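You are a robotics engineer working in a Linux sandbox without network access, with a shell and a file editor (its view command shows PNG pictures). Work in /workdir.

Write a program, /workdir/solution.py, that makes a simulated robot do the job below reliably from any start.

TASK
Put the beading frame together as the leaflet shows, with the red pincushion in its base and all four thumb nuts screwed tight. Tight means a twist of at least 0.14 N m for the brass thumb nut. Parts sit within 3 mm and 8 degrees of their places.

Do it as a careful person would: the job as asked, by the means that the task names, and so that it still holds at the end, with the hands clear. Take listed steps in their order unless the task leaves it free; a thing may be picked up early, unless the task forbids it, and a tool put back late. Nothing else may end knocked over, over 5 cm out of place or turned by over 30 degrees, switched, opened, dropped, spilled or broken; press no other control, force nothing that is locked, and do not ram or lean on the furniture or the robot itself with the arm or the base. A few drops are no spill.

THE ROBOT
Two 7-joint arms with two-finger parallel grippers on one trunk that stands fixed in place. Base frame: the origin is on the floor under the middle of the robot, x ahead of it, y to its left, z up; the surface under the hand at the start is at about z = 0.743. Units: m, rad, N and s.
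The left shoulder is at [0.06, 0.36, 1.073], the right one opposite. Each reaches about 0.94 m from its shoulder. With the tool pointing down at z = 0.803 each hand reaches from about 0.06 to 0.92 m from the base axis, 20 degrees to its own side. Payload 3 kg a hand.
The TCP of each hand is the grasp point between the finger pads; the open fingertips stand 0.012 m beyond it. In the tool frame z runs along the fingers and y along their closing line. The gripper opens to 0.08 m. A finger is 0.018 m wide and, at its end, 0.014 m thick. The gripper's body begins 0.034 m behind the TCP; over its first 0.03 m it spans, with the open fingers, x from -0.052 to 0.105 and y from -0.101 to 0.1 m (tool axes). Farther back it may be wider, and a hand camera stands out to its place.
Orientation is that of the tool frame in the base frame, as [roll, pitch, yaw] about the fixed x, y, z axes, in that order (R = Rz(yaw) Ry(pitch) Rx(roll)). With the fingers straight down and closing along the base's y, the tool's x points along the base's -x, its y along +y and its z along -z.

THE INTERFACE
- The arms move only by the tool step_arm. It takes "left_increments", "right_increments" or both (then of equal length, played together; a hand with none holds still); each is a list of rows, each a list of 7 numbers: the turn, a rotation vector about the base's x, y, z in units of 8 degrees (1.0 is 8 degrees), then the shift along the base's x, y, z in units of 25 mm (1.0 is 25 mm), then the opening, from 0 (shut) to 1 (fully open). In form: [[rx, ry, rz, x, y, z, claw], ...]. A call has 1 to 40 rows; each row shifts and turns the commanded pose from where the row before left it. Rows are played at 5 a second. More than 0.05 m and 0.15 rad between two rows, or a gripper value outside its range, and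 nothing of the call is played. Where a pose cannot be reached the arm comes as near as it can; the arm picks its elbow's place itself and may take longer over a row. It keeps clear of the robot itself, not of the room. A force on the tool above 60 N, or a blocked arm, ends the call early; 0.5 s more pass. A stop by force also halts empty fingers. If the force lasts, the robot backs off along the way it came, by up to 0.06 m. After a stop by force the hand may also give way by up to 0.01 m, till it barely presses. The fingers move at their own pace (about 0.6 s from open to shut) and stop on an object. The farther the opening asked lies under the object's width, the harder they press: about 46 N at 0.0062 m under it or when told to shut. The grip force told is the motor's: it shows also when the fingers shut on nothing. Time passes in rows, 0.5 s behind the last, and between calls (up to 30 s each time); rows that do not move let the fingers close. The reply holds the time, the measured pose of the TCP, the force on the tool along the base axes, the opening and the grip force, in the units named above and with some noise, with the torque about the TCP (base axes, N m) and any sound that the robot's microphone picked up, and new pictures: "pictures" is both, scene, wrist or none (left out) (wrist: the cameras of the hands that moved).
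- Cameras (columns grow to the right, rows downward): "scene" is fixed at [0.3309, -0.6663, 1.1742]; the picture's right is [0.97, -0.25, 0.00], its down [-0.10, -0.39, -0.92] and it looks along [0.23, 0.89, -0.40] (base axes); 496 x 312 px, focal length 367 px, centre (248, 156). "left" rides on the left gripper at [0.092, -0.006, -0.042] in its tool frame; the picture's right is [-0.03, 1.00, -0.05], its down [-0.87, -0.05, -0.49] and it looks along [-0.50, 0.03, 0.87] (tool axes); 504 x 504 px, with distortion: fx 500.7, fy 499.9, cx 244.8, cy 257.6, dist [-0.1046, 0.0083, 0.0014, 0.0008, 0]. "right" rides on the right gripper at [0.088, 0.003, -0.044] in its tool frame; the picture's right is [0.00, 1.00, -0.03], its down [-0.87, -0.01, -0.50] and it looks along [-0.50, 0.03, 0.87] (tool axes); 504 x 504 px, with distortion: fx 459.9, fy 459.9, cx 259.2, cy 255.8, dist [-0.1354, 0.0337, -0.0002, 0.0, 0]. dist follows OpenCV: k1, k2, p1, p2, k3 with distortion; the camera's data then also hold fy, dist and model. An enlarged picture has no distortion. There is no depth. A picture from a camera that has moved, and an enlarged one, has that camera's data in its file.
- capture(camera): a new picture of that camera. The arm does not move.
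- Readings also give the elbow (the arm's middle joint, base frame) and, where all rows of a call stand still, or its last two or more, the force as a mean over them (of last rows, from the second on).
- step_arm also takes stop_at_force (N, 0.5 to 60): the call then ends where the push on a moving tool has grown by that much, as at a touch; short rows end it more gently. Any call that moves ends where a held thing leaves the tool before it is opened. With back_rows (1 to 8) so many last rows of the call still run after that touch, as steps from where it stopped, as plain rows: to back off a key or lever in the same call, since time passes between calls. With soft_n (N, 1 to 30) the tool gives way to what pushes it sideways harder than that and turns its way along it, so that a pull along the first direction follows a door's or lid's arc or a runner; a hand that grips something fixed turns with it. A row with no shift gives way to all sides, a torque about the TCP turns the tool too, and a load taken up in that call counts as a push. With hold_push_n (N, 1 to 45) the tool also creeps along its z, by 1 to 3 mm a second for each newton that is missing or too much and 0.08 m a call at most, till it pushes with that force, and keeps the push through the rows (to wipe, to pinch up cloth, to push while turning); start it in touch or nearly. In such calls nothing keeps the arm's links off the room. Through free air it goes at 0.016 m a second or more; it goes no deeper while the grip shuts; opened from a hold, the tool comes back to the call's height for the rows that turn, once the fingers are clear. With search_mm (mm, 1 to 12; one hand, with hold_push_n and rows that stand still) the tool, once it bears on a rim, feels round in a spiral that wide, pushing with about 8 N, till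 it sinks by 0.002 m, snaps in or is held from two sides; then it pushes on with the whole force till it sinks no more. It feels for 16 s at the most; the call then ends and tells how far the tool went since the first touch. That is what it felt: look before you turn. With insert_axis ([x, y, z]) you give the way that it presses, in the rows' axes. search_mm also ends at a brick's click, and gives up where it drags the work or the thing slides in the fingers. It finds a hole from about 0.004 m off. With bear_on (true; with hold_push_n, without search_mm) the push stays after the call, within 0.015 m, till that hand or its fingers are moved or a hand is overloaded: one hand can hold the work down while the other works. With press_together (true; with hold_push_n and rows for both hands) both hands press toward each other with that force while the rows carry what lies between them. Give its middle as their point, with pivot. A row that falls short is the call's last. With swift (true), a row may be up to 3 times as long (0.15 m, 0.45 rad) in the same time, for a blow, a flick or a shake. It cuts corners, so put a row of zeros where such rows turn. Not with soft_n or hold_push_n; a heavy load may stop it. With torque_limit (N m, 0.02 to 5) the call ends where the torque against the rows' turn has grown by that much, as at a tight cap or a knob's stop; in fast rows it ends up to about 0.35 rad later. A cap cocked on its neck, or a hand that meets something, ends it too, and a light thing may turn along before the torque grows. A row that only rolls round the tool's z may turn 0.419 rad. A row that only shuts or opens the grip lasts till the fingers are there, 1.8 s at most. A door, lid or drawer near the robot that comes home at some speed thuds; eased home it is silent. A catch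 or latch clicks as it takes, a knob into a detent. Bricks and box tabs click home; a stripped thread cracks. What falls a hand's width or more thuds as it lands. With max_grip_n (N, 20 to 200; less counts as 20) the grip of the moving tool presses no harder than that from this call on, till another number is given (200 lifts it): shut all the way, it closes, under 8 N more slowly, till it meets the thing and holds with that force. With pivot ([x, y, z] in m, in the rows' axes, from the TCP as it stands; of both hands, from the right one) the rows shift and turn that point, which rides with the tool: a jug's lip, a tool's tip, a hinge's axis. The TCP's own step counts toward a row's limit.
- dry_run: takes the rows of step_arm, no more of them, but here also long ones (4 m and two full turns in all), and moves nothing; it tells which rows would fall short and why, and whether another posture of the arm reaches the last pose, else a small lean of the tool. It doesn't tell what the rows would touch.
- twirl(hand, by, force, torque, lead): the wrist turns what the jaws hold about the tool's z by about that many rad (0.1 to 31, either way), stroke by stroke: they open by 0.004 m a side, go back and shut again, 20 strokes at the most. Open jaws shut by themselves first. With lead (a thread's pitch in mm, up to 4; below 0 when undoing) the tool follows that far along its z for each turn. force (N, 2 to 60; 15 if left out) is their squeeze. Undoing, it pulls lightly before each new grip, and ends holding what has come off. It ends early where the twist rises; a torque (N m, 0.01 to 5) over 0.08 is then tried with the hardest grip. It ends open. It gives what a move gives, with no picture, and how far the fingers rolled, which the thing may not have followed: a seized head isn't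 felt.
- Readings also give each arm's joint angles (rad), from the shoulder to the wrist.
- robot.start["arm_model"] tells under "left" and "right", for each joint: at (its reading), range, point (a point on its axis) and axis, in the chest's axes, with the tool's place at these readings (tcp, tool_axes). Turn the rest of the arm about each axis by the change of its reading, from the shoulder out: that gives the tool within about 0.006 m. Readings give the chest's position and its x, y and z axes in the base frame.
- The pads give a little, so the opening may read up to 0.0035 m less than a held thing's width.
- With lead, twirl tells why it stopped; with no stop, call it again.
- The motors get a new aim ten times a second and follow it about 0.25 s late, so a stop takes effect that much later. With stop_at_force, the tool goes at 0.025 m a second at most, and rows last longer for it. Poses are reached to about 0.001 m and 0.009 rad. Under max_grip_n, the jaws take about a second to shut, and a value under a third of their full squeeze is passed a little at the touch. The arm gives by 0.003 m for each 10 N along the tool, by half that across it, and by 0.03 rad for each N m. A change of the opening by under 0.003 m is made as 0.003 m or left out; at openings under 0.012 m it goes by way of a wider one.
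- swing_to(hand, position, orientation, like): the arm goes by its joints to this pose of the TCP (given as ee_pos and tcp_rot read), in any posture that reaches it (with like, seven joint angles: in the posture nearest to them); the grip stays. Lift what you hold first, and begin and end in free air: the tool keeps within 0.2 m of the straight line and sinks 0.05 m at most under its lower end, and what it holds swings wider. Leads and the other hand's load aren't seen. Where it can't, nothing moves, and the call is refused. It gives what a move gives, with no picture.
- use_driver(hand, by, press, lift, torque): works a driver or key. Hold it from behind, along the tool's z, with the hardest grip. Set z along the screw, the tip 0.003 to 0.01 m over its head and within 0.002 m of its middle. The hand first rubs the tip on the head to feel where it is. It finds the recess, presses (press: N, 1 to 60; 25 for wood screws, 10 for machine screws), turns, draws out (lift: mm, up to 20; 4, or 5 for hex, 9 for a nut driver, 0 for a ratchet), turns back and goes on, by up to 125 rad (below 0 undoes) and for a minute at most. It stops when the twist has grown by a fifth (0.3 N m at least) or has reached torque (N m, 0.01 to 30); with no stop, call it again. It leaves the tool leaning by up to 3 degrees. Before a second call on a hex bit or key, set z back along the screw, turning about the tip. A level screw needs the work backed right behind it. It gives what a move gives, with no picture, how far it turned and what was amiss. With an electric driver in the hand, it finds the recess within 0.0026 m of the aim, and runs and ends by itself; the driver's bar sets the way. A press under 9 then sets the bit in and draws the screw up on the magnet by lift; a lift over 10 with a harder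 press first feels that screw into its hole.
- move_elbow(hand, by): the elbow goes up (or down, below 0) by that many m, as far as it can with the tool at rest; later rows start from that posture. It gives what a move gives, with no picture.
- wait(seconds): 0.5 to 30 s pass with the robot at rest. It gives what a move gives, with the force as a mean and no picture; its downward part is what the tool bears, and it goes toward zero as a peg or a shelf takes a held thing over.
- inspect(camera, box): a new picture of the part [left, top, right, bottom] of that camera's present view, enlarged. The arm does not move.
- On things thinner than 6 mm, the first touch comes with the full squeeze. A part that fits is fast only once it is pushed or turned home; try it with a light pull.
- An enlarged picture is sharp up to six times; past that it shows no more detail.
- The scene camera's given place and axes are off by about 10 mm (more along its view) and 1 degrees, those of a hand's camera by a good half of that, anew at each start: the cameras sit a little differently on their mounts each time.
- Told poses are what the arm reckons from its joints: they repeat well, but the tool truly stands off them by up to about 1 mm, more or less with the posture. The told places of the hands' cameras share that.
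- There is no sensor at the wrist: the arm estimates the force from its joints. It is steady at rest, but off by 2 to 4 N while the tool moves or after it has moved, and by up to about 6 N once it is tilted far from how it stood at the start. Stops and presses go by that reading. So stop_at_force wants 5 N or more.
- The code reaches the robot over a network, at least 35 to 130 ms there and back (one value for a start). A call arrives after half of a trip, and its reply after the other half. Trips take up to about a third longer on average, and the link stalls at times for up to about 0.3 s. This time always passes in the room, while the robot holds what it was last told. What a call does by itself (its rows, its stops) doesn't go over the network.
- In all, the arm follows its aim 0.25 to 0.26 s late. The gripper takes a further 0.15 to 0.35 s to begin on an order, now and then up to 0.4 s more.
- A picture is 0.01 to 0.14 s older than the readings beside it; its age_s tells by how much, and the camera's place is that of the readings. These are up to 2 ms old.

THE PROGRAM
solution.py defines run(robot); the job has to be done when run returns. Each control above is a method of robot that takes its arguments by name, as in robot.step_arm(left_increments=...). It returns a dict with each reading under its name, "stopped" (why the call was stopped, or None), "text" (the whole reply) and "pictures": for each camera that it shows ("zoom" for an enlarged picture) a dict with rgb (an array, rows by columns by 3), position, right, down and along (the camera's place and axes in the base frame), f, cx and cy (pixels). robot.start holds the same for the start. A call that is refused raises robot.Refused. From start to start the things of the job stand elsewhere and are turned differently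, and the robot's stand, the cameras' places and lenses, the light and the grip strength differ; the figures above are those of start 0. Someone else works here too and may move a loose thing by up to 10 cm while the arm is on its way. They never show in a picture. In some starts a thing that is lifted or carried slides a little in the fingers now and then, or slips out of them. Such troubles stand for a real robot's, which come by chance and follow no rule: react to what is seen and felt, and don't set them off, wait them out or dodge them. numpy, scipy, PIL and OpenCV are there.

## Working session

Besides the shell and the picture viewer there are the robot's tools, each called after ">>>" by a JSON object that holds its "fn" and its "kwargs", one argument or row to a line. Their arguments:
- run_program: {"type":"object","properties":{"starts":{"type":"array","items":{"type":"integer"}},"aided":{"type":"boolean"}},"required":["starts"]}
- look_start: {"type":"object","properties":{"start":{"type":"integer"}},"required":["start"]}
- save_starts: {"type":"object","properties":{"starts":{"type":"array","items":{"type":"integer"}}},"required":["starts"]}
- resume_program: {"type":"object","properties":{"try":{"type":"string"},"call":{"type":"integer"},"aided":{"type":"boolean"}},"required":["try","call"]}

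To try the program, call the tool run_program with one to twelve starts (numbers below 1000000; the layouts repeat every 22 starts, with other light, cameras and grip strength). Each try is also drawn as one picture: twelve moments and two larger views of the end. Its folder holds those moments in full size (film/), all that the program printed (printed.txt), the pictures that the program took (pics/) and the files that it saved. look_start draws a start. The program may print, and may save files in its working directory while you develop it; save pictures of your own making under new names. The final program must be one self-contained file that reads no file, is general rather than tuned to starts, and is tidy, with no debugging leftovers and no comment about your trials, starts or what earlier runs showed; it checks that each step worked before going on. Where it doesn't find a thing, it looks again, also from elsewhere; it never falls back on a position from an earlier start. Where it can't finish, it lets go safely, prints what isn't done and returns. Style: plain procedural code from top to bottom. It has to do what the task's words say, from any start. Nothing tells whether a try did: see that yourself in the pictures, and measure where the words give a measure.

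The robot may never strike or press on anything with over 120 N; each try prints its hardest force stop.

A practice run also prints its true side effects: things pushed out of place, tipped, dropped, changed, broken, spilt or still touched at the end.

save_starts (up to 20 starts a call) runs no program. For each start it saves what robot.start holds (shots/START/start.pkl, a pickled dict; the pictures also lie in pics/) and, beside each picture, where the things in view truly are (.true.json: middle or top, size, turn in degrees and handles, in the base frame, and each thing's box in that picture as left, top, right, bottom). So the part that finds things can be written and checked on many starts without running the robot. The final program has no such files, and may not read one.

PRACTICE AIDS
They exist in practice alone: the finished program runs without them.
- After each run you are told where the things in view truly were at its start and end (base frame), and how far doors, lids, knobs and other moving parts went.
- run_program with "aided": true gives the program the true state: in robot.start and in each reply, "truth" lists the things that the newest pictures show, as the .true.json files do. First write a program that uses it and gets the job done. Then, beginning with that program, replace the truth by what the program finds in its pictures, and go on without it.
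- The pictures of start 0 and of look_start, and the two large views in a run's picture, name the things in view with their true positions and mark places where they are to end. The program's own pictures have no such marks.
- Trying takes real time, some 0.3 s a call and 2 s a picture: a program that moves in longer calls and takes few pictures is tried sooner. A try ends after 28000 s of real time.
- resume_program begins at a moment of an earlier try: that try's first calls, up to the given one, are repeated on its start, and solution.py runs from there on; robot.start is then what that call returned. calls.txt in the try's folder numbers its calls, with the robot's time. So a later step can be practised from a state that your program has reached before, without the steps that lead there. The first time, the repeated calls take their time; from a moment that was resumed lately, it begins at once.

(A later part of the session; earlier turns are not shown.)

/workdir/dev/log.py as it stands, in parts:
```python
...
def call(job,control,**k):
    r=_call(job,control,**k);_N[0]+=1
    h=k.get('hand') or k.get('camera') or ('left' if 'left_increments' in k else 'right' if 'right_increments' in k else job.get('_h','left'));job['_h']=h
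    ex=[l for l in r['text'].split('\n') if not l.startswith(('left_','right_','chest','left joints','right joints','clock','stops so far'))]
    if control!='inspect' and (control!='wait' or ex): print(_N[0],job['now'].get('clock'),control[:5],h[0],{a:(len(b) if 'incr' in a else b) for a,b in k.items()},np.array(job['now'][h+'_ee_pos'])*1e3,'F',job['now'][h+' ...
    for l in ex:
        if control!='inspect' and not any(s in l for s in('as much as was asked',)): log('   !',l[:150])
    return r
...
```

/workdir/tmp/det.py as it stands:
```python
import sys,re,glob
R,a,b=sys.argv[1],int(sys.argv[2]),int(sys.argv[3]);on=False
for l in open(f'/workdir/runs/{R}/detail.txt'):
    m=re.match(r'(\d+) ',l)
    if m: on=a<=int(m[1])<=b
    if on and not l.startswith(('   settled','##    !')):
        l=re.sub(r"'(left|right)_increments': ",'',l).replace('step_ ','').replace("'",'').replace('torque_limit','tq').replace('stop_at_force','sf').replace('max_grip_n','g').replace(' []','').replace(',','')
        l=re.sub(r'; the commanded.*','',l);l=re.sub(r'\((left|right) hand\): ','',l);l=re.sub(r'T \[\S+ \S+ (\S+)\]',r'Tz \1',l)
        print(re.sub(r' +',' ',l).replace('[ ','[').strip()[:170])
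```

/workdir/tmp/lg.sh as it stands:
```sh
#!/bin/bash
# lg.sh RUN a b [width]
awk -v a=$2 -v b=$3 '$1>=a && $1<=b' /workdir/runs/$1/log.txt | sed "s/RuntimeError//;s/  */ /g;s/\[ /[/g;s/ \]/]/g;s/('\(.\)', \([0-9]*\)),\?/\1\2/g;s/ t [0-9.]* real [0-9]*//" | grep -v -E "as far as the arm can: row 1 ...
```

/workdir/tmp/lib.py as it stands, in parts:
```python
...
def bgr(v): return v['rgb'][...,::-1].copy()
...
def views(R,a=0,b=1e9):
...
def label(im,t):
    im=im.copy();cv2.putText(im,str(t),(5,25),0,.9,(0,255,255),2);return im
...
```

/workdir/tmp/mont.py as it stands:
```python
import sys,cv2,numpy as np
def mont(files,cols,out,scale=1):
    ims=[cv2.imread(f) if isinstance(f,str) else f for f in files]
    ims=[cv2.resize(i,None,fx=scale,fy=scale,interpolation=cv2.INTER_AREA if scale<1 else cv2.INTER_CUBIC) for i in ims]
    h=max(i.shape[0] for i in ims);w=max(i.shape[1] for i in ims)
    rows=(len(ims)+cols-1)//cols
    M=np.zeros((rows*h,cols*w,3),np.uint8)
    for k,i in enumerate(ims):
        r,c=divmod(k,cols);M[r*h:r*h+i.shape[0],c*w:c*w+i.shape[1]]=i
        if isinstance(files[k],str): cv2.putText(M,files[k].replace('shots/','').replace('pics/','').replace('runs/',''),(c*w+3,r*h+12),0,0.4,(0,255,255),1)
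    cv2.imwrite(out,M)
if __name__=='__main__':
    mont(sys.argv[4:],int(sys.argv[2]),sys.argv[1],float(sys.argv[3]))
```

```bash
cd /workdir; tmp/lg.sh 021_start15 420 830 140
```

```text
422 examine leg [0.7 0.1 -4.5] tilt 0 0.51
422 TAKE leg left [667.5 41.8 807.3] cost 0.7 tilt 7 open 33 
433 hold [-0.1 0.2 -0.9] [-0. -0. 0.] 0.61 w 0.018
441 seat [499.1 356.4 761.8] [0. 3.5 0.1] [-0. 0. 0.] 0.38 0.61 tilt 7
444 hold [-0. -0. 0.] [-0. -0. -0.] 0.45 w 0.018
452 ! the left tool went since the first touch: [-0.0005, 0.0009, -0.0137]
452 ! stopped in row 4 (left hand): it sank and bears again, or is held from two sides; the commanded pose is now the measured one
452 lower [0.3 0.3 0.6] [0.5 -0.1 0.1]
461 sits [-0.5 3. 0.] [-0.1 -0. 0.6] 0.48
471 examine slat [0. 1.5 0.9] tilt 0 0.58
471 TAKE slat left [574. 504.9 766.7] cost 1.3 tilt 15 open 27 
483 hold [0.1 -0.1 0.5] [0. -0. 0.] 0.82 w 0.0214
493 seat [607.1 204.4 821.9] [-0.1 2.8 0.] [0. -0. 0.2] 0.58 0.66 tilt 15
497 hold [0.1 0.1 0.2] [0. -0. 0.1] 0.81 w 0.0214
505 ! the left tool went since the first touch: [0.0005, 0.0005, -0.0008]
505 lower [0.5 -0.3 25.4] [-0.1 0.5 0.6]
506 TROUBLE ('the slat did not go home')
516 seat [606.1 204.3 820.8] [-1.1 2.7 -1.1] [0. -0. 0.5] 0.59 0.65 tilt 15
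520 hold [0.1 0.1 0.3] [0. -0. 0.] 0.79 w 0.0214
526 ! the left tool went since the first touch: [-0.0005, 0.0002, -0.0007]
526 lower [1. -0. 24.5] [0.3 -1.2 -1.]
527 TROUBLE ('the slat did not go home')
537 seat [606.6 204. 821.5] [-0.7 2.4 -0.3] [0. 0. 0.4] 0.61 0.70 tilt 15
541 hold [-0.3 0. -0.9] [-0. 0. 0.] 0.74 w 0.0214
548 lower [-0.3 0.5 3.3] [-0.1 -0. 0.2]
556 sits [-0.3 1.9 -0.1] [0.3 0.3 0.6] 0.57
572 examine slat [-0.7 1.6 -0.1] tilt 0 0.58
572 TAKE slat left [557.7 543.9 765.9] cost 0.5 tilt 8 open 36 
583 hold [-0.1 -0. -0.5] [-0. -0. -0.] 0.83 w 0.0214
591 seat [555.5 373.3 820.8] [-1.3 3.1 -1.] [0. -0. 0.1] 0.53 0.61 tilt 8
595 hold [0. -0.2 -0.1] [-0. -0. -0.] 0.82 w 0.0214
602 lower [-0.2 0.1 1.] [0.2 0.2 -0.1]
610 sits [-0.6 2.7 0.1] [-0. 0.1 -0.1] 0.56
626 examine roller [-1.1 1.3 1.8] tilt 180 0.48
626 TAKE roller left [540. 637.5 772.7] cost 0.4 tilt 7 open 34 
642 hold [-0. -0.1 0.1] [0. -0. -0.] 0.81 w 0.0197
652 seat [639.1 304.6 832.1] [-0.5 1.4 0.] [-0. -0. 0.3] 0.44 0.58 tilt 8
656 hold [-0. -0. 0.4] [-0.1 -0. -0.] 0.80 w 0.0197
658 lower [0.4 0.9 -0.1] [-0. -0.1 -0.2]
666 sits [-0.5 0.8 -3.1] [-0.2 -0.4 0.1] 0.57
678 examine roller [-0.7 1.4 1.2] tilt 180 0.69
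678 TAKE roller left [549. 590.8 772.1] cost 0.4 tilt 7 open 34 
689 hold [1. -0.1 -0.9] [0.4 -0.6 0.] 0.68 w 0.0197
700 seat [524. 271.1 832.3] [-0.3 2.5 0.3] [0. -0. 0.1] 0.47 0.63 tilt 8
704 hold [-0.2 0.3 1.6] [0.2 -0. 0.1] 0.86 w 0.0197
709 lower [0.6 -0.3 1.7] [-0.3 -0.3 -0.2]
717 sits [-0.6 2. -0.1] [-0.4 0.1 0.] 0.64
727 examine nut [-0.1 -1.9 3.7] tilt 88 0.43
727 TAKE nut left [575.9 -157.5 751.6] cost 2.1 tilt 28 open 38 
739 hold [0.1 -0.1 0.2] [0. 0. -0.] 0.72 w 0.0228
749 seat [663.8 221.2 844.7] [-1.1 2.3 0.6] [0. 0. 0.] 0.66 0.75 tilt 60
754 hold [-0.4 -0.2 0.2] [0. -0. -0.] 0.80 w 0.0228
761 lower [0.3 0.1 -1.4] [0.2 0.1 0.]
762 ! the left forearm leant on something, up to 65 N
762 ! hardest press of base, trunk or arm so far: 36 N
762 ! stopped in row 33 (left hand): the arm was blocked (forearm on something outside); the commanded pose is now the measured one
762 TROUBLE ('the left hand did not get there: stopped in row 33 (left hand): the arm was blocked (forearm on something outside); the comman
763 ! hardest press of base, trunk or arm so far: 36 N
764 ! hardest press of base, trunk or arm so far: 36 N
765 ! hardest press of base, trunk or arm so far: 36 N
766 ! hardest press of base, trunk or arm so far: 36 N
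767 ! hardest press of base, trunk or arm so far: 36 N
769 ! hardest press of base, trunk or arm so far: 36 N
770 ! hardest press of base, trunk or arm so far: 36 N
771 ! hardest press of base, trunk or arm so far: 36 N
771 TROUBLE ('the left hand did not get there: out of reach')
772 ! hardest press of base, trunk or arm so far: 36 N
773 ! hardest press of base, trunk or arm so far: 36 N
775 ! hardest press of base, trunk or arm so far: 36 N
775 TROUBLE ('the left hand did not get there: out of reach')
776 ! hardest press of base, trunk or arm so far: 36 N
777 ! hardest press of base, trunk or arm so far: 36 N
778 ! hardest press of base, trunk or arm so far: 36 N
779 ! hardest press of base, trunk or arm so far: 36 N
780 hold [-1.7 -0. 2.2] [0. 0. -0.] 0.20 w 0.0238
781 ! hardest press of base, trunk or arm so far: 36 N
782 ! hardest press of base, trunk or arm so far: 36 N
783 ! hardest press of base, trunk or arm so far: 36 N
784 ! hardest press of base, trunk or arm so far: 36 N
785 ! hardest press of base, trunk or arm so far: 36 N
786 ! hardest press of base, trunk or arm so far: 36 N
787 ! hardest press of base, trunk or arm so far: 36 N
788 ! hardest press of base, trunk or arm so far: 36 N
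789 ! hardest press of base, trunk or arm so far: 36 N
790 ! hardest press of base, trunk or arm so far: 36 N
791 ! hardest press of base, trunk or arm so far: 36 N
792 ! hardest press of base, trunk or arm so far: 36 N
794 ! hardest press of base, trunk or arm so far: 36 N
795 ! hardest press of base, trunk or arm so far: 36 N
797 ! hardest press of base, trunk or arm so far: 36 N
798 ! hardest press of base, trunk or arm so far: 36 N
799 examine nut [1.8 1.4 -4.7] tilt 0 0.70
799 TAKE nut right [767.6 -70.7 751.5] cost 0.5 tilt 8 open 38 
800 ! hardest press of base, trunk or arm so far: 36 N
801 ! hardest press of base, trunk or arm so far: 36 N
803 ! hardest press of base, trunk or arm so far: 36 N
804 ! hardest press of base, trunk or arm so far: 36 N
805 ! hardest press of base, trunk or arm so far: 36 N
806 ! hardest press of base, trunk or arm so far: 36 N
807 ! hardest press of base, trunk or arm so far: 36 N
808 ! hardest press of base, trunk or arm so far: 36 N
809 ! hardest press of base, trunk or arm so far: 36 N
810 hold [0. 0. -0.2] [0. -0. 0.] 0.81 w 0.0228
811 ! hardest press of base, trunk or arm so far: 36 N
812 ! hardest press of base, trunk or arm so far: 36 N
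814 ! hardest press of base, trunk or arm so far: 36 N
815 ! hardest press of base, trunk or arm so far: 36 N
817 ! hardest press of base, trunk or arm so far: 36 N
818 ! hardest press of base, trunk or arm so far: 36 N
820 ! hardest press of base, trunk or arm so far: 36 N
821 ! hardest press of base, trunk or arm so far: 36 N
823 ! hardest press of base, trunk or arm so far: 36 N
824 ! hardest press of base, trunk or arm so far: 36 N
826 ! hardest press of base, trunk or arm so far: 36 N
827 ! hardest press of base, trunk or arm so far: 36 N
828 stock [542.5 227.3 761.7] 0.9260 [n66 n60 n41]
828 TROUBLE ('the place for the nut is not where it was')
829 ! hardest press of base, trunk or arm so far: 36 N
830 ! hardest press of base, trunk or arm so far: 36 N
```

```bash
cd /workdir; sed -i "s/('as much as was asked',)/('as much as was asked','so far','arm can: row 1','torque grew')/" dev/log.py; sed -i 's/grep -v -E "/grep -v -E "so far|/' tmp/lg.sh; python3 tmp/det.py 021_start21 273 285;  python3 tmp/det.py 021_start15 759 763 | cut -c1-100; grep -h "^762" runs/021_start15/calls.txt | cut -c1-100
cat > tmp/c4.py <<'E'
from lib import *
ims=[]
for R,a,b in (('021_start4',371,381),('021_start7',158,170),('021_start21',262,275),('021_start15',494,497)):
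    for v in views(R,a,b).values(): ims.append(label(cv2.resize(bgr(v),(330,330)),f"{R[9:]}:{v['n']}"))
mont(ims,4,'/workdir/tmp/o.png',1)
E
cd tmp; python3 c4.py
```

```text
273 419.1 r {1} [639.5 21.5 858.5] F [-1.2 -1.4 0.4] Tz 0.07 w 0.0184
## hold [0. -0.4 0.1] [0. -0. -0.] 0.46 w 0.0184
276 422.2 r {1 sf: 8} [638.7 21.4 837.4] F [-0.4 -0.9 0.8] Tz 0.09 w 0.0184
277 423.0 r {1 sf: 8} [639.8 20.4 838.3] F [-1.2 -0.5 0.7] Tz 0.07 w 0.0184
278 423.8 r {1 sf: 8} [640. 21.1 838.1] F [-0.8 0.7 1.2] Tz 0.09 w 0.0184
279 424.6 r {1 sf: 8} [639.1 21.4 837.8] F [0.5 -0.1 0.1] Tz 0.13 w 0.0184
280 425.5 r {1 sf: 8} [639.8 20.9 838.2] F [0.0 0.8 0.1] Tz 0.11 w 0.0184
281 426.9 r {1 sf: 8} [639.8 20.4 831.1] F [0.1 -0.5 -0.1] Tz 0.09 w 0.0184 ["stopped in row 1 the force on the tool changed by as much as was asked
282 444.7 r {4 hold_push_n: 8 search_mm: 4 insert_axis: [0 0 -1]} [638.7 18.8 818. ] F [4.0 3.5 8.0] Tz 0.12 w 0.0184 [the right tool went since the first touch: [-0.0009
## lower [-0.8 -2.2 -0.6] [0.5 -0.6 -2. ]
283 446.1 r {1} [638.6 19. 817.9] F [-0.9 0.0 1.5] Tz 0.01 w 0.0284
284 447.7 r {5} [635.9 16.5 873. ] F [1.9 -0.3 1.0] Tz 0.14 w 0.0284
## TROUBLE RuntimeError(the right hand did not get there: out of reach)
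285 451.7 r {16} [400.5 -360. 1199.5] F [0.3 -1.3 -1.0] Tz 0.05 w 0.0284
759 1066.7 l {1 sf: 8} [664.6 218.2 861.9] F [0.1 -0.2 -1.8] Tz -0.15 w 0.0228
760 1067.4 l {1 sf: 8} [665.3 217.7 860.7] F [-1.3 -0.1 -2.1] Tz -0.32 w 0.0228
761 1068.6 l {1 sf: 8} [665.4 217.9 855.6] F [0.8 0.4 0.2] Tz -0.05 w 0.0228 ["stopped in row 1 the 
## lower [0.3 0.1 -1.4] [0.2 0.1 0. ]
762 1077.0 l {33 g: 20} [658. 225.3 874.6] F [0.0 1.4 -3.4] Tz -0.38 w 0.0231 [the left forearm lean
## TROUBLE RuntimeError(the left hand did not get there: stopped in row 33 the arm was blocked (fore
763 1077.8 l {1} [657.7 225. 906.9] F [-1.0 1.4 -4.1] Tz -0.29 w 0.0231 [hardest press of base trunk
762 1077.0 s step_arm
```

View /workdir/tmp/o.png

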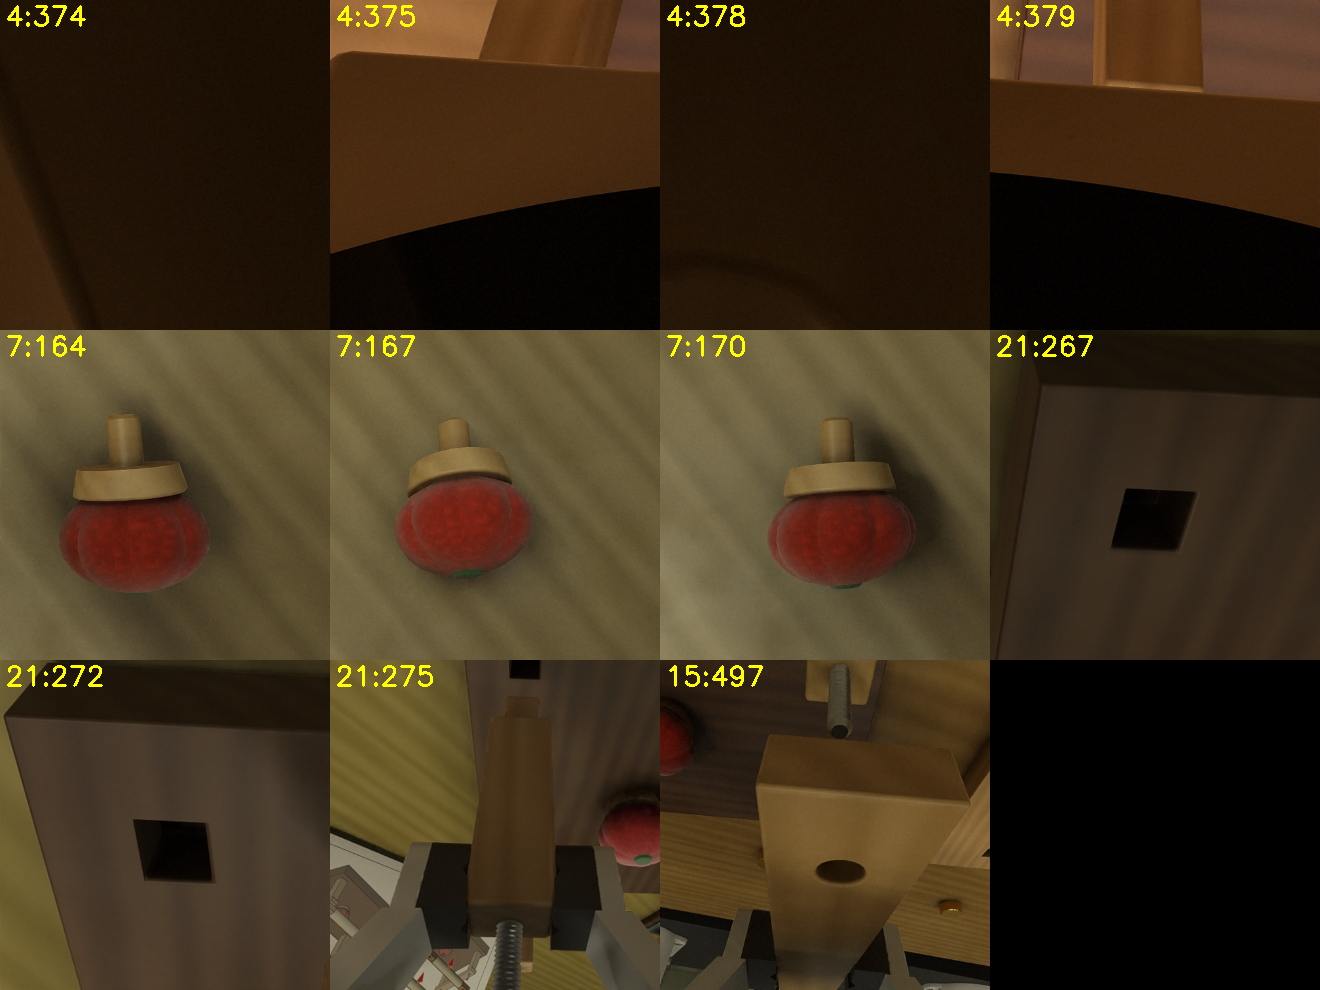

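```bash
cd /workdir && wc -l src/*.py dev/*.py && df -h . | tail -1 && ls runs
```

```text
    94 src/10_base.py
   107 src/15_shapes.py
   151 src/20_arm.py
   146 src/30_cam.py
   204 src/40_fit.py
    83 src/50_relief.py
   249 src/55_find.py
   185 src/60_room.py
   182 src/65_plan.py
   300 src/70_act.py
   113 src/80_nuts.py
    85 src/90_main.py
    54 dev/collect.py
    17 dev/e2.py
    16 dev/e3.py
    73 dev/exp1.py
    50 dev/log.py
    10 dev/n1.py
    16 dev/n2.py
    17 dev/run1.py
    29 dev/t1.py
  2181 total
/dev/vda        252G  6.1G   76G   8% /
002_start1
004_start0
005_start0
006_start0
007_start17
008_start7
009_start21
009_start9
010_start0
010_start10
010_start15
010_start18
010_start2
010_start20
010_start21
010_start4
010_start5
010_start6
010_start7
010_start9
011_start2
012_start0
012_start15
012_start5
013_start0
013_start5
014_start0
015_start0
016_start0
017_start1
017_start15
017_start2
017_start3
017_start5
017_start6
017_start8
017_start9
018_start0
019_start0
020_start17
021_start1
021_start10
021_start15
021_start21
021_start4
021_start6
021_start7
```

```bash
cd /workdir && cat src/10_base.py src/15_shapes.py src/20_arm.py
```

```text
"""Assembles the beading frame: pincushion, four legs, two slats, two rollers, four thumb nuts."""
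import itertools

import cv2
import numpy as np
from scipy import ndimage
from scipy.fft import fft2, ifft2
from scipy.optimize import least_squares, linear_sum_assignment
from scipy.spatial.transform import Rotation

HANDS = ("left", "right")
OTHER = {"left": "right", "right": "left"}
SIDE = {"left": 1.0, "right": -1.0}
X, Y, Z = np.eye(3)
DOWN = np.diag([-1.0, 1.0, -1.0])
MM = 0.001
DEG = np.pi / 180
NOMINAL_TABLE = 0.743


# ---------------------------------------------------------------- poses (4 x 4 matrices)

def unit(v):
    return v / np.maximum(np.linalg.norm(v, axis=-1, keepdims=True), 1e-12)


def length(v):
    return np.linalg.norm(v, axis=-1)


def dot(a, b):
    return (a * b).sum(-1)


def wrap(angle, period=2 * np.pi):
    return (angle + period / 2) % period - period / 2


def turn(vector):
    return Rotation.from_rotvec(vector).as_matrix()


def turn_vector(rot):
    return Rotation.from_matrix(rot).as_rotvec()


def turn_between(a, b):
    axis = np.cross(a, b)
    return unit(axis) * np.arctan2(length(axis), dot(a, b))


def pose(place=(0, 0, 0), rot=np.eye(3)):
    place, rot = np.asarray(place, float), np.asarray(rot, float)
    out = np.zeros(np.broadcast_shapes(place.shape[:-1], rot.shape[:-2]) + (4, 4))
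    out[..., :3, :3], out[..., :3, 3], out[..., 3, 3] = rot, place, 1
    return out


def place_of(frame):
    return frame[..., :3, 3]


def rot_of(frame):
    return frame[..., :3, :3]


def inverse(frame):
    return np.linalg.inv(frame)


def shifted(frame, by):
    return pose(place_of(frame) + by, rot_of(frame))


def nudged(frame, change):
    """The frame after a small turn and shift in its own axes."""
    return frame @ pose(change[..., 3:6], turn(change[..., :3]))


def rotate(frame, vectors):
    return vectors @ np.swapaxes(rot_of(frame), -1, -2)


def apply(frame, points):
    points = np.asarray(points, float)
    if points.ndim == 1:
        return rot_of(frame) @ points + place_of(frame)
    return rotate(frame, points) + place_of(frame)[..., None, :]


def grid(*axes):
    return np.stack(np.meshgrid(*axes, indexing="ij"), -1).reshape(-1, len(axes))


# ---------------------------------------------------------------- shapes of the parts

# Millimetres at scale 1. Solids are (form, middle, half sizes). A "rod" runs along x; a "post" runs
# along z and has its lower and upper radius for half sizes.
# Holes are (form, middle of the rim, half width, side that it opens to).
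DRAWINGS = {
    "base": {"solids": [("box", (0, 0, -13), (120, 90, 13))],
             "holes": [("box", (0, 0, 0), 5.7, 1)] + [("box", (x, y, 0), 6.6, 1) for x in (-95, 95) for y in (-65, 65)]},
    "leg": {"solids": [("box", (0, 0, 30), (10, 10, 30)), ("box", (0, 0, -6.8), (6, 6, 8.8)),
                       ("post", (0, 0, 73.8), (3, 3, 13.8)), ("post", (0, 0, 88.2), (3, 1.9, 0.6))],
            "holes": []},
    "slat": {"solids": [("box", (0, 0, 0), (83, 12.1, 5))],
             "holes": [("post", (x, 0, 5 * side), 3.8, side) for x in (-65, 65) for side in (-1, 1)]},
    "roller": {"solids": [("rod", (0, 0, 0), (75.4, 11.5, 11.5))] + [("box", (x, 0, 0), (20, 11.1, 6)) for x in (-95, 95)],
               "holes": [("post", (x, 0, 6 * side), 3.8, side) for x in (-95, 95) for side in (-1, 1)]},
    "nut": {"solids": [("post", (0, 0, 1.25), (13, 13, 4.75)), ("post", (0, 0, 6.5), (13, 12.05, 0.5)),
                       ("post", (0, 0, -5.25), (9, 13, 1.75))],
            "holes": [("post", (0, 0, -7), 4.1, -1)]},
    "cushion": {"solids": [("ball", (0, 0, 19.2), (21.7, 21.7, 14.3)), ("post", (0, 0, 4), (15, 16.3, 4)),
                           ("post", (0, 0, -7.5), (5, 5, 7.5)), ("post", (0, 0, 33.3), (5.1, 5.1, 0.3))],
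                "holes": []},
}
CORNER, OUTLINE, RIM, ROUNDED = 0, 1, 2, 3
ROUNDING = 0.95 * MM
STUD_TIP = 88.8 * MM


def ring(count, phase=0.0):
    angles = (np.arange(count) + phase) * 2 * np.pi / count
    return np.c_[np.cos(angles), np.sin(angles), np.zeros(count)]


def spread(half):
    count = int(np.clip(half / 1.5, min(5, half + 0.5), 24))
    return ((np.arange(count) + 1) / (count + 1) * 2 - 1)[:, None] * half


def solid_edges(form, half):
    """Samples of a solid's edges: point, direction, the normals of both faces, and the kind of edge."""
    if form == "box":
        for axis, one, two in itertools.product(range(3), (-1, 1), (-1, 1)):
            along, first, second = np.roll(np.eye(3), -axis, axis=0) * [[1], [one], [two]]
            yield (first + second) * half + spread(half[axis]) * along, along, first, second, ROUNDED
    elif form == "post":
        lower, upper, height = half
        out, slope = ring(int(np.clip(upper * 3, 16, 36))), Z * (lower - upper) / (2 * height)
        yield out * upper + Z * height, np.cross(Z, out), out if height > 1 else Z, Z, CORNER
        if height > 1:
            yield out * lower - Z * height, np.cross(Z, out), unit(out + slope), -Z, CORNER
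            for level in spread(height):
                yield (ring(32) * np.interp(level, [-height, height], [lower, upper]) + level * Z, Z,
                       ring(32, -0.5) + slope, ring(32, 0.5) + slope, OUTLINE)
    elif form == "rod":
        for *vectors, kind in solid_edges("post", np.roll(half, -1)):
            yield *(np.roll(v, 1, axis=-1) for v in vectors), kind
    else:
        def globe(latitude, phase=0.0):
            return ring(24, phase) * np.cos(latitude * DEG) + Z * np.sin(latitude * DEG)
        for level in range(-75, 76, 15):
            for first, second in ((globe(level, -0.5), globe(level, 0.5)), (globe(level - 7.5), globe(level + 7.5))):
                yield globe(level) * half, np.zeros(3), unit(first / half), unit(second / half), OUTLINE


def hole_edges(form, half, side):
    if form == "box":
        for out in ring(4):
            yield out * half + spread(half) * np.cross(Z, out), np.cross(side * Z, out), side * Z, side * Z, RIM
    else:
        yield ring(20) * half, np.cross(side * Z, ring(20)), side * Z, side * Z, RIM


def skin_points(solids):
    """Points close together on the surface of the solids."""
    points = np.vstack([middle + grid(*(np.linspace(-size, size, int(size / 0.0007) + 2) for size in half)) for _, middle, half in solids])
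    return points[abs(distance_to(solids, points) + 0.0006) < 0.0007]


def make_shape(drawing, scale, skin=False):
    samples = []
    for form, middle, half in drawing["solids"]:
        samples += [(middle, *edge) for edge in solid_edges(form, np.array(half, float))]
    for form, middle, half, side in drawing["holes"]:
        samples += [(middle, *edge) for edge in hole_edges(form, half, side)]
    rows = np.vstack([np.hstack(np.broadcast_arrays((point + middle) * scale * MM, *rest)) for middle, point, *rest in samples])
    solids = [(form, np.array(middle) * scale * MM, np.array(half) * scale * MM) for form, middle, half in drawing["solids"]]
    return {"solids": solids, "skin": skin_points(solids) if skin else None, "points": rows[:, :3],
            "directions": rows[:, 3:6], "normals": (rows[:, 6:9], rows[:, 9:12]), "kinds": rows[:, 12]}


def distance_to(solids, points):
    """Signed distance of points, given in the solids' own frame, from the nearest of the solids."""
    nearest = np.full(points.shape[:-1], np.inf)
    for form, middle, half in solids:
        x, y, z = np.moveaxis(abs(points - middle), -1, 0)
        if form == "box":
            gaps = [x - half[0], y - half[1], z - half[2]]
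        elif form == "post":
            gaps = [np.hypot(x, y) - np.interp(points[..., 2] - middle[2], [-half[2], half[2]], half[:2]), z - half[2]]
        elif form == "rod":
            gaps = [x - half[0], np.hypot(y, z) - half[2]]
        else:
            gaps = [length(points - middle) * (1 - 1 / (length((points - middle) / half) + 1e-9))]
        outside = np.sqrt(sum(np.maximum(gap, 0) ** 2 for gap in gaps))
        nearest = np.minimum(nearest, outside + np.minimum(np.max(gaps, axis=0), 0))
    return nearest


# ---------------------------------------------------------------- the arms

UPPER_ARM, FOREARM, FOREARM_BEND = 0.3266, 0.3928, 0.2116
WRIST_OFFSET, TOOL_LENGTH = 0.088, 0.207
LONGEST_SPAN = 0.71
ROLL_RANGE = (-3.55, 1.98)
FULL_OPENING = 0.08


def shoulder(hand):
    return np.array([0.06, 0.36 * SIDE[hand], 1.073])


def arm_shape(hand, tip, along):
    """Elbow, wrist, forearm direction and wrist offset direction of an arm that keeps its elbow up."""
    flange = tip - TOOL_LENGTH * along
    forearm = unit((flange - shoulder(hand)) * [1, 1, 0]) - 0.35 * Z
    for _ in range(5):
        outward = unit(forearm - dot(forearm, along)[..., None] * along)
        wrist = flange - WRIST_OFFSET * outward
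        line = unit(wrist - shoulder(hand))
        span = np.clip(length(wrist - shoulder(hand)), 0.1, UPPER_ARM + FOREARM - 1e-6)[..., None]
        part = (span ** 2 + UPPER_ARM ** 2 - FOREARM ** 2) / (2 * span)
        elbow = shoulder(hand) + part * line + np.sqrt(UPPER_ARM ** 2 - part ** 2) * unit(Z - line * line[..., 2:])
        link = unit(wrist - elbow)
        forearm = np.cos(FOREARM_BEND) * link - np.sin(FOREARM_BEND) * unit(Z - link * link[..., 2:])
    return elbow, wrist, forearm, outward


def wrist_roll(hand, tool):
    """The angle of the last joint at that tool pose."""
    along, back = tool[..., :3, 2], -tool[..., :3, 0]
    outward = arm_shape(hand, place_of(tool), along)[3]
    angle = SIDE[hand] * np.arctan2(dot(np.cross(back, outward), along), dot(back, outward))
    return wrap(angle - np.mean(ROLL_RANGE)) + np.mean(ROLL_RANGE)


def rolled(hand, tip, along, roll):
    """The tool pose with that tip, direction and angle of the last joint."""
    outward = arm_shape(hand, tip, along)[3]
    across = SIDE[hand] * np.sin(roll) * np.cross(along, outward) - np.cos(roll) * outward
    return pose(tip, np.stack([across, np.cross(along, across), along], -1))


def strain(hand, tool):
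    """0 where the arm reaches the tool pose with ease, 1 or more where it does not reach it."""
    along = tool[..., :3, 2]
    _, wrist, forearm, _ = arm_shape(hand, place_of(tool), along)
    span = length(wrist - shoulder(hand))
    radius = length((wrist - shoulder(hand))[..., :2])
    bend = np.arccos(np.clip(dot(forearm, along), -1, 1))
    roll = abs(wrist_roll(hand, tool) - np.mean(ROLL_RANGE)) - np.ptp(ROLL_RANGE) / 2
    return np.max([1 + (span - LONGEST_SPAN) / 0.05, (0.30 - radius) / 0.08, (0.55 - bend) / 0.25, 1 + roll / 0.3, 0 * span], axis=0)


def tool_path(hand, start, end):
    """Tool poses along the straight line, turning the way that keeps the last joint in its range."""
    rolls = wrist_roll(hand, start), wrist_roll(hand, end)
    shift = place_of(end) - place_of(start)
    twist = turn_vector(rot_of(end) @ rot_of(start).T)
    steps = int(max(length(shift) / 0.035, length(twist) / 0.11, abs(rolls[1] - rolls[0]) / 0.11)) + 1
    share = np.linspace(0, 1, steps + 1)[1:, None]
    tips = place_of(start) + share * shift
    if abs(rolls[1] - rolls[0]) < 1.0:
        return pose(tips, turn(share * twist) @ rot_of(start))
    along = turn(share * turn_between(start[:3, 2], end[:3, 2])) @ start[:3, 2]
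    return rolled(hand, tips, along, rolls[0] + share * (rolls[1] - rolls[0]))


def joint_axes(job, hand):
    """Direction and a point of each joint's axis as the arm stands now."""
    model, chain, axes = job["now"]["arm_model"][hand], pose(job["now"]["chest position"]), []
    for axis, point, change in zip(unit(np.array(model["axis"])), np.array(model["point"]),
                                   np.subtract(job["now"][hand + "_joint angles"], model["at"])):
        axes.append((rotate(chain, axis), apply(chain, point)))
        chain = chain @ pose(point, turn(axis * change)) @ pose(-point)
    return axes


def call(job, control, **arguments):
    reply = getattr(job["robot"], control)(**arguments)
    job["now"].update(reply)
    job["at_rest"] = control in ("wait", "inspect")
    return reply


def tool_pose(job, hand):
    now = job["now"]
    return pose(now[hand + "_ee_pos"], Rotation.from_euler("xyz", now[hand + "_tcp_rot"]).as_matrix())


def holding(job, hand):
    return job["held"] if job["held"] and job["held"]["hand"] == hand else None


def apart(one, two):
    return length(place_of(one) - place_of(two)) > 0.006 or length(turn_vector(rot_of(one) @ rot_of(two).T)) > 0.06


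def follow(job, hand, path, exact=True, **options):
    """Plays the tool poses as rows. Tells whether a stop that the options ask for ended the move."""
    rows, last = [], job["aim"][hand]
    for tool in path:
        twist, shift = turn_vector(rot_of(tool) @ rot_of(last).T), place_of(tool) - place_of(last)
        only_rolls = length(shift) + length(np.cross(twist, tool[:3, 2])) < 1e-9
        parts = int(max(length(twist) / (0.4 if only_rolls else 0.14), length(shift) / 0.045)) + 1
        rows += [[*(twist / (8 * DEG) / parts), *(shift / 0.025 / parts), job["opening"][hand] / FULL_OPENING]] * parts
        last = tool
    for first in range(0, len(rows), 40):
        stopped = call(job, "step_arm", **{hand + "_increments": np.round(rows[first:first + 40], 7).tolist()}, **options)["stopped"]
        if stopped:
            break
    reached = tool_pose(job, hand)
    job["aim"][hand] = reached if stopped or apart(reached, last) or "hold_push_n" in options else last
    if (held := holding(job, hand)) and (job["now"][hand + "_grip_width"] < 0.5 * held["width"] or "left the tool" in str(stopped)):
        job.update(held=None, last_seen=place_of(reached), searches=0)
        job["opening"][hand] = FULL_OPENING
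        raise RuntimeError(f"the {held['kind']} left the fingers")
    if (stopped or exact and apart(reached, last)) and not options.keys() & {"stop_at_force", "torque_limit", "hold_push_n"}:
        raise RuntimeError(f"the {hand} hand did not get there: {stopped or 'out of reach'}")
    return bool(stopped)


def move(job, hand, tool, **options):
    return follow(job, hand, tool_path(hand, job["aim"][hand], tool), **options)


def lift_elbow(job, hand):
    """Brings the elbow back up if it has swung out, since reach and clearance are planned with it up."""
    tool = job["aim"][hand]
    if job["now"][hand + "_elbow"][2] < arm_shape(hand, place_of(tool), tool[:3, 2])[0][2] - 0.022:
        call(job, "move_elbow", hand=hand, by=0.4)
        job["aim"][hand] = tool_pose(job, hand)


def settle(job, hand, tool, tolerance=0.3 * MM, **options):
    """Moves to the pose and takes out the sideways error that friction in the joints leaves."""
    for _ in range(6):
        if move(job, hand, tool, **options):
            return True
        reached = tool_pose(job, hand)
        shift, twist = place_of(reached) - place_of(tool), turn_vector(rot_of(reached) @ rot_of(tool).T)
        if length(shift[:2]) < tolerance and abs(twist[2]) < tolerance / 0.08:
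            break
        job["aim"][hand] = pose(place_of(tool) + 0.6 * shift, turn(0.5 * twist) @ rot_of(tool))
    return False


def set_opening(job, hand, opening, **options):
    job["opening"][hand] = min(opening, FULL_OPENING)
    follow(job, hand, [job["aim"][hand]], **options)
```

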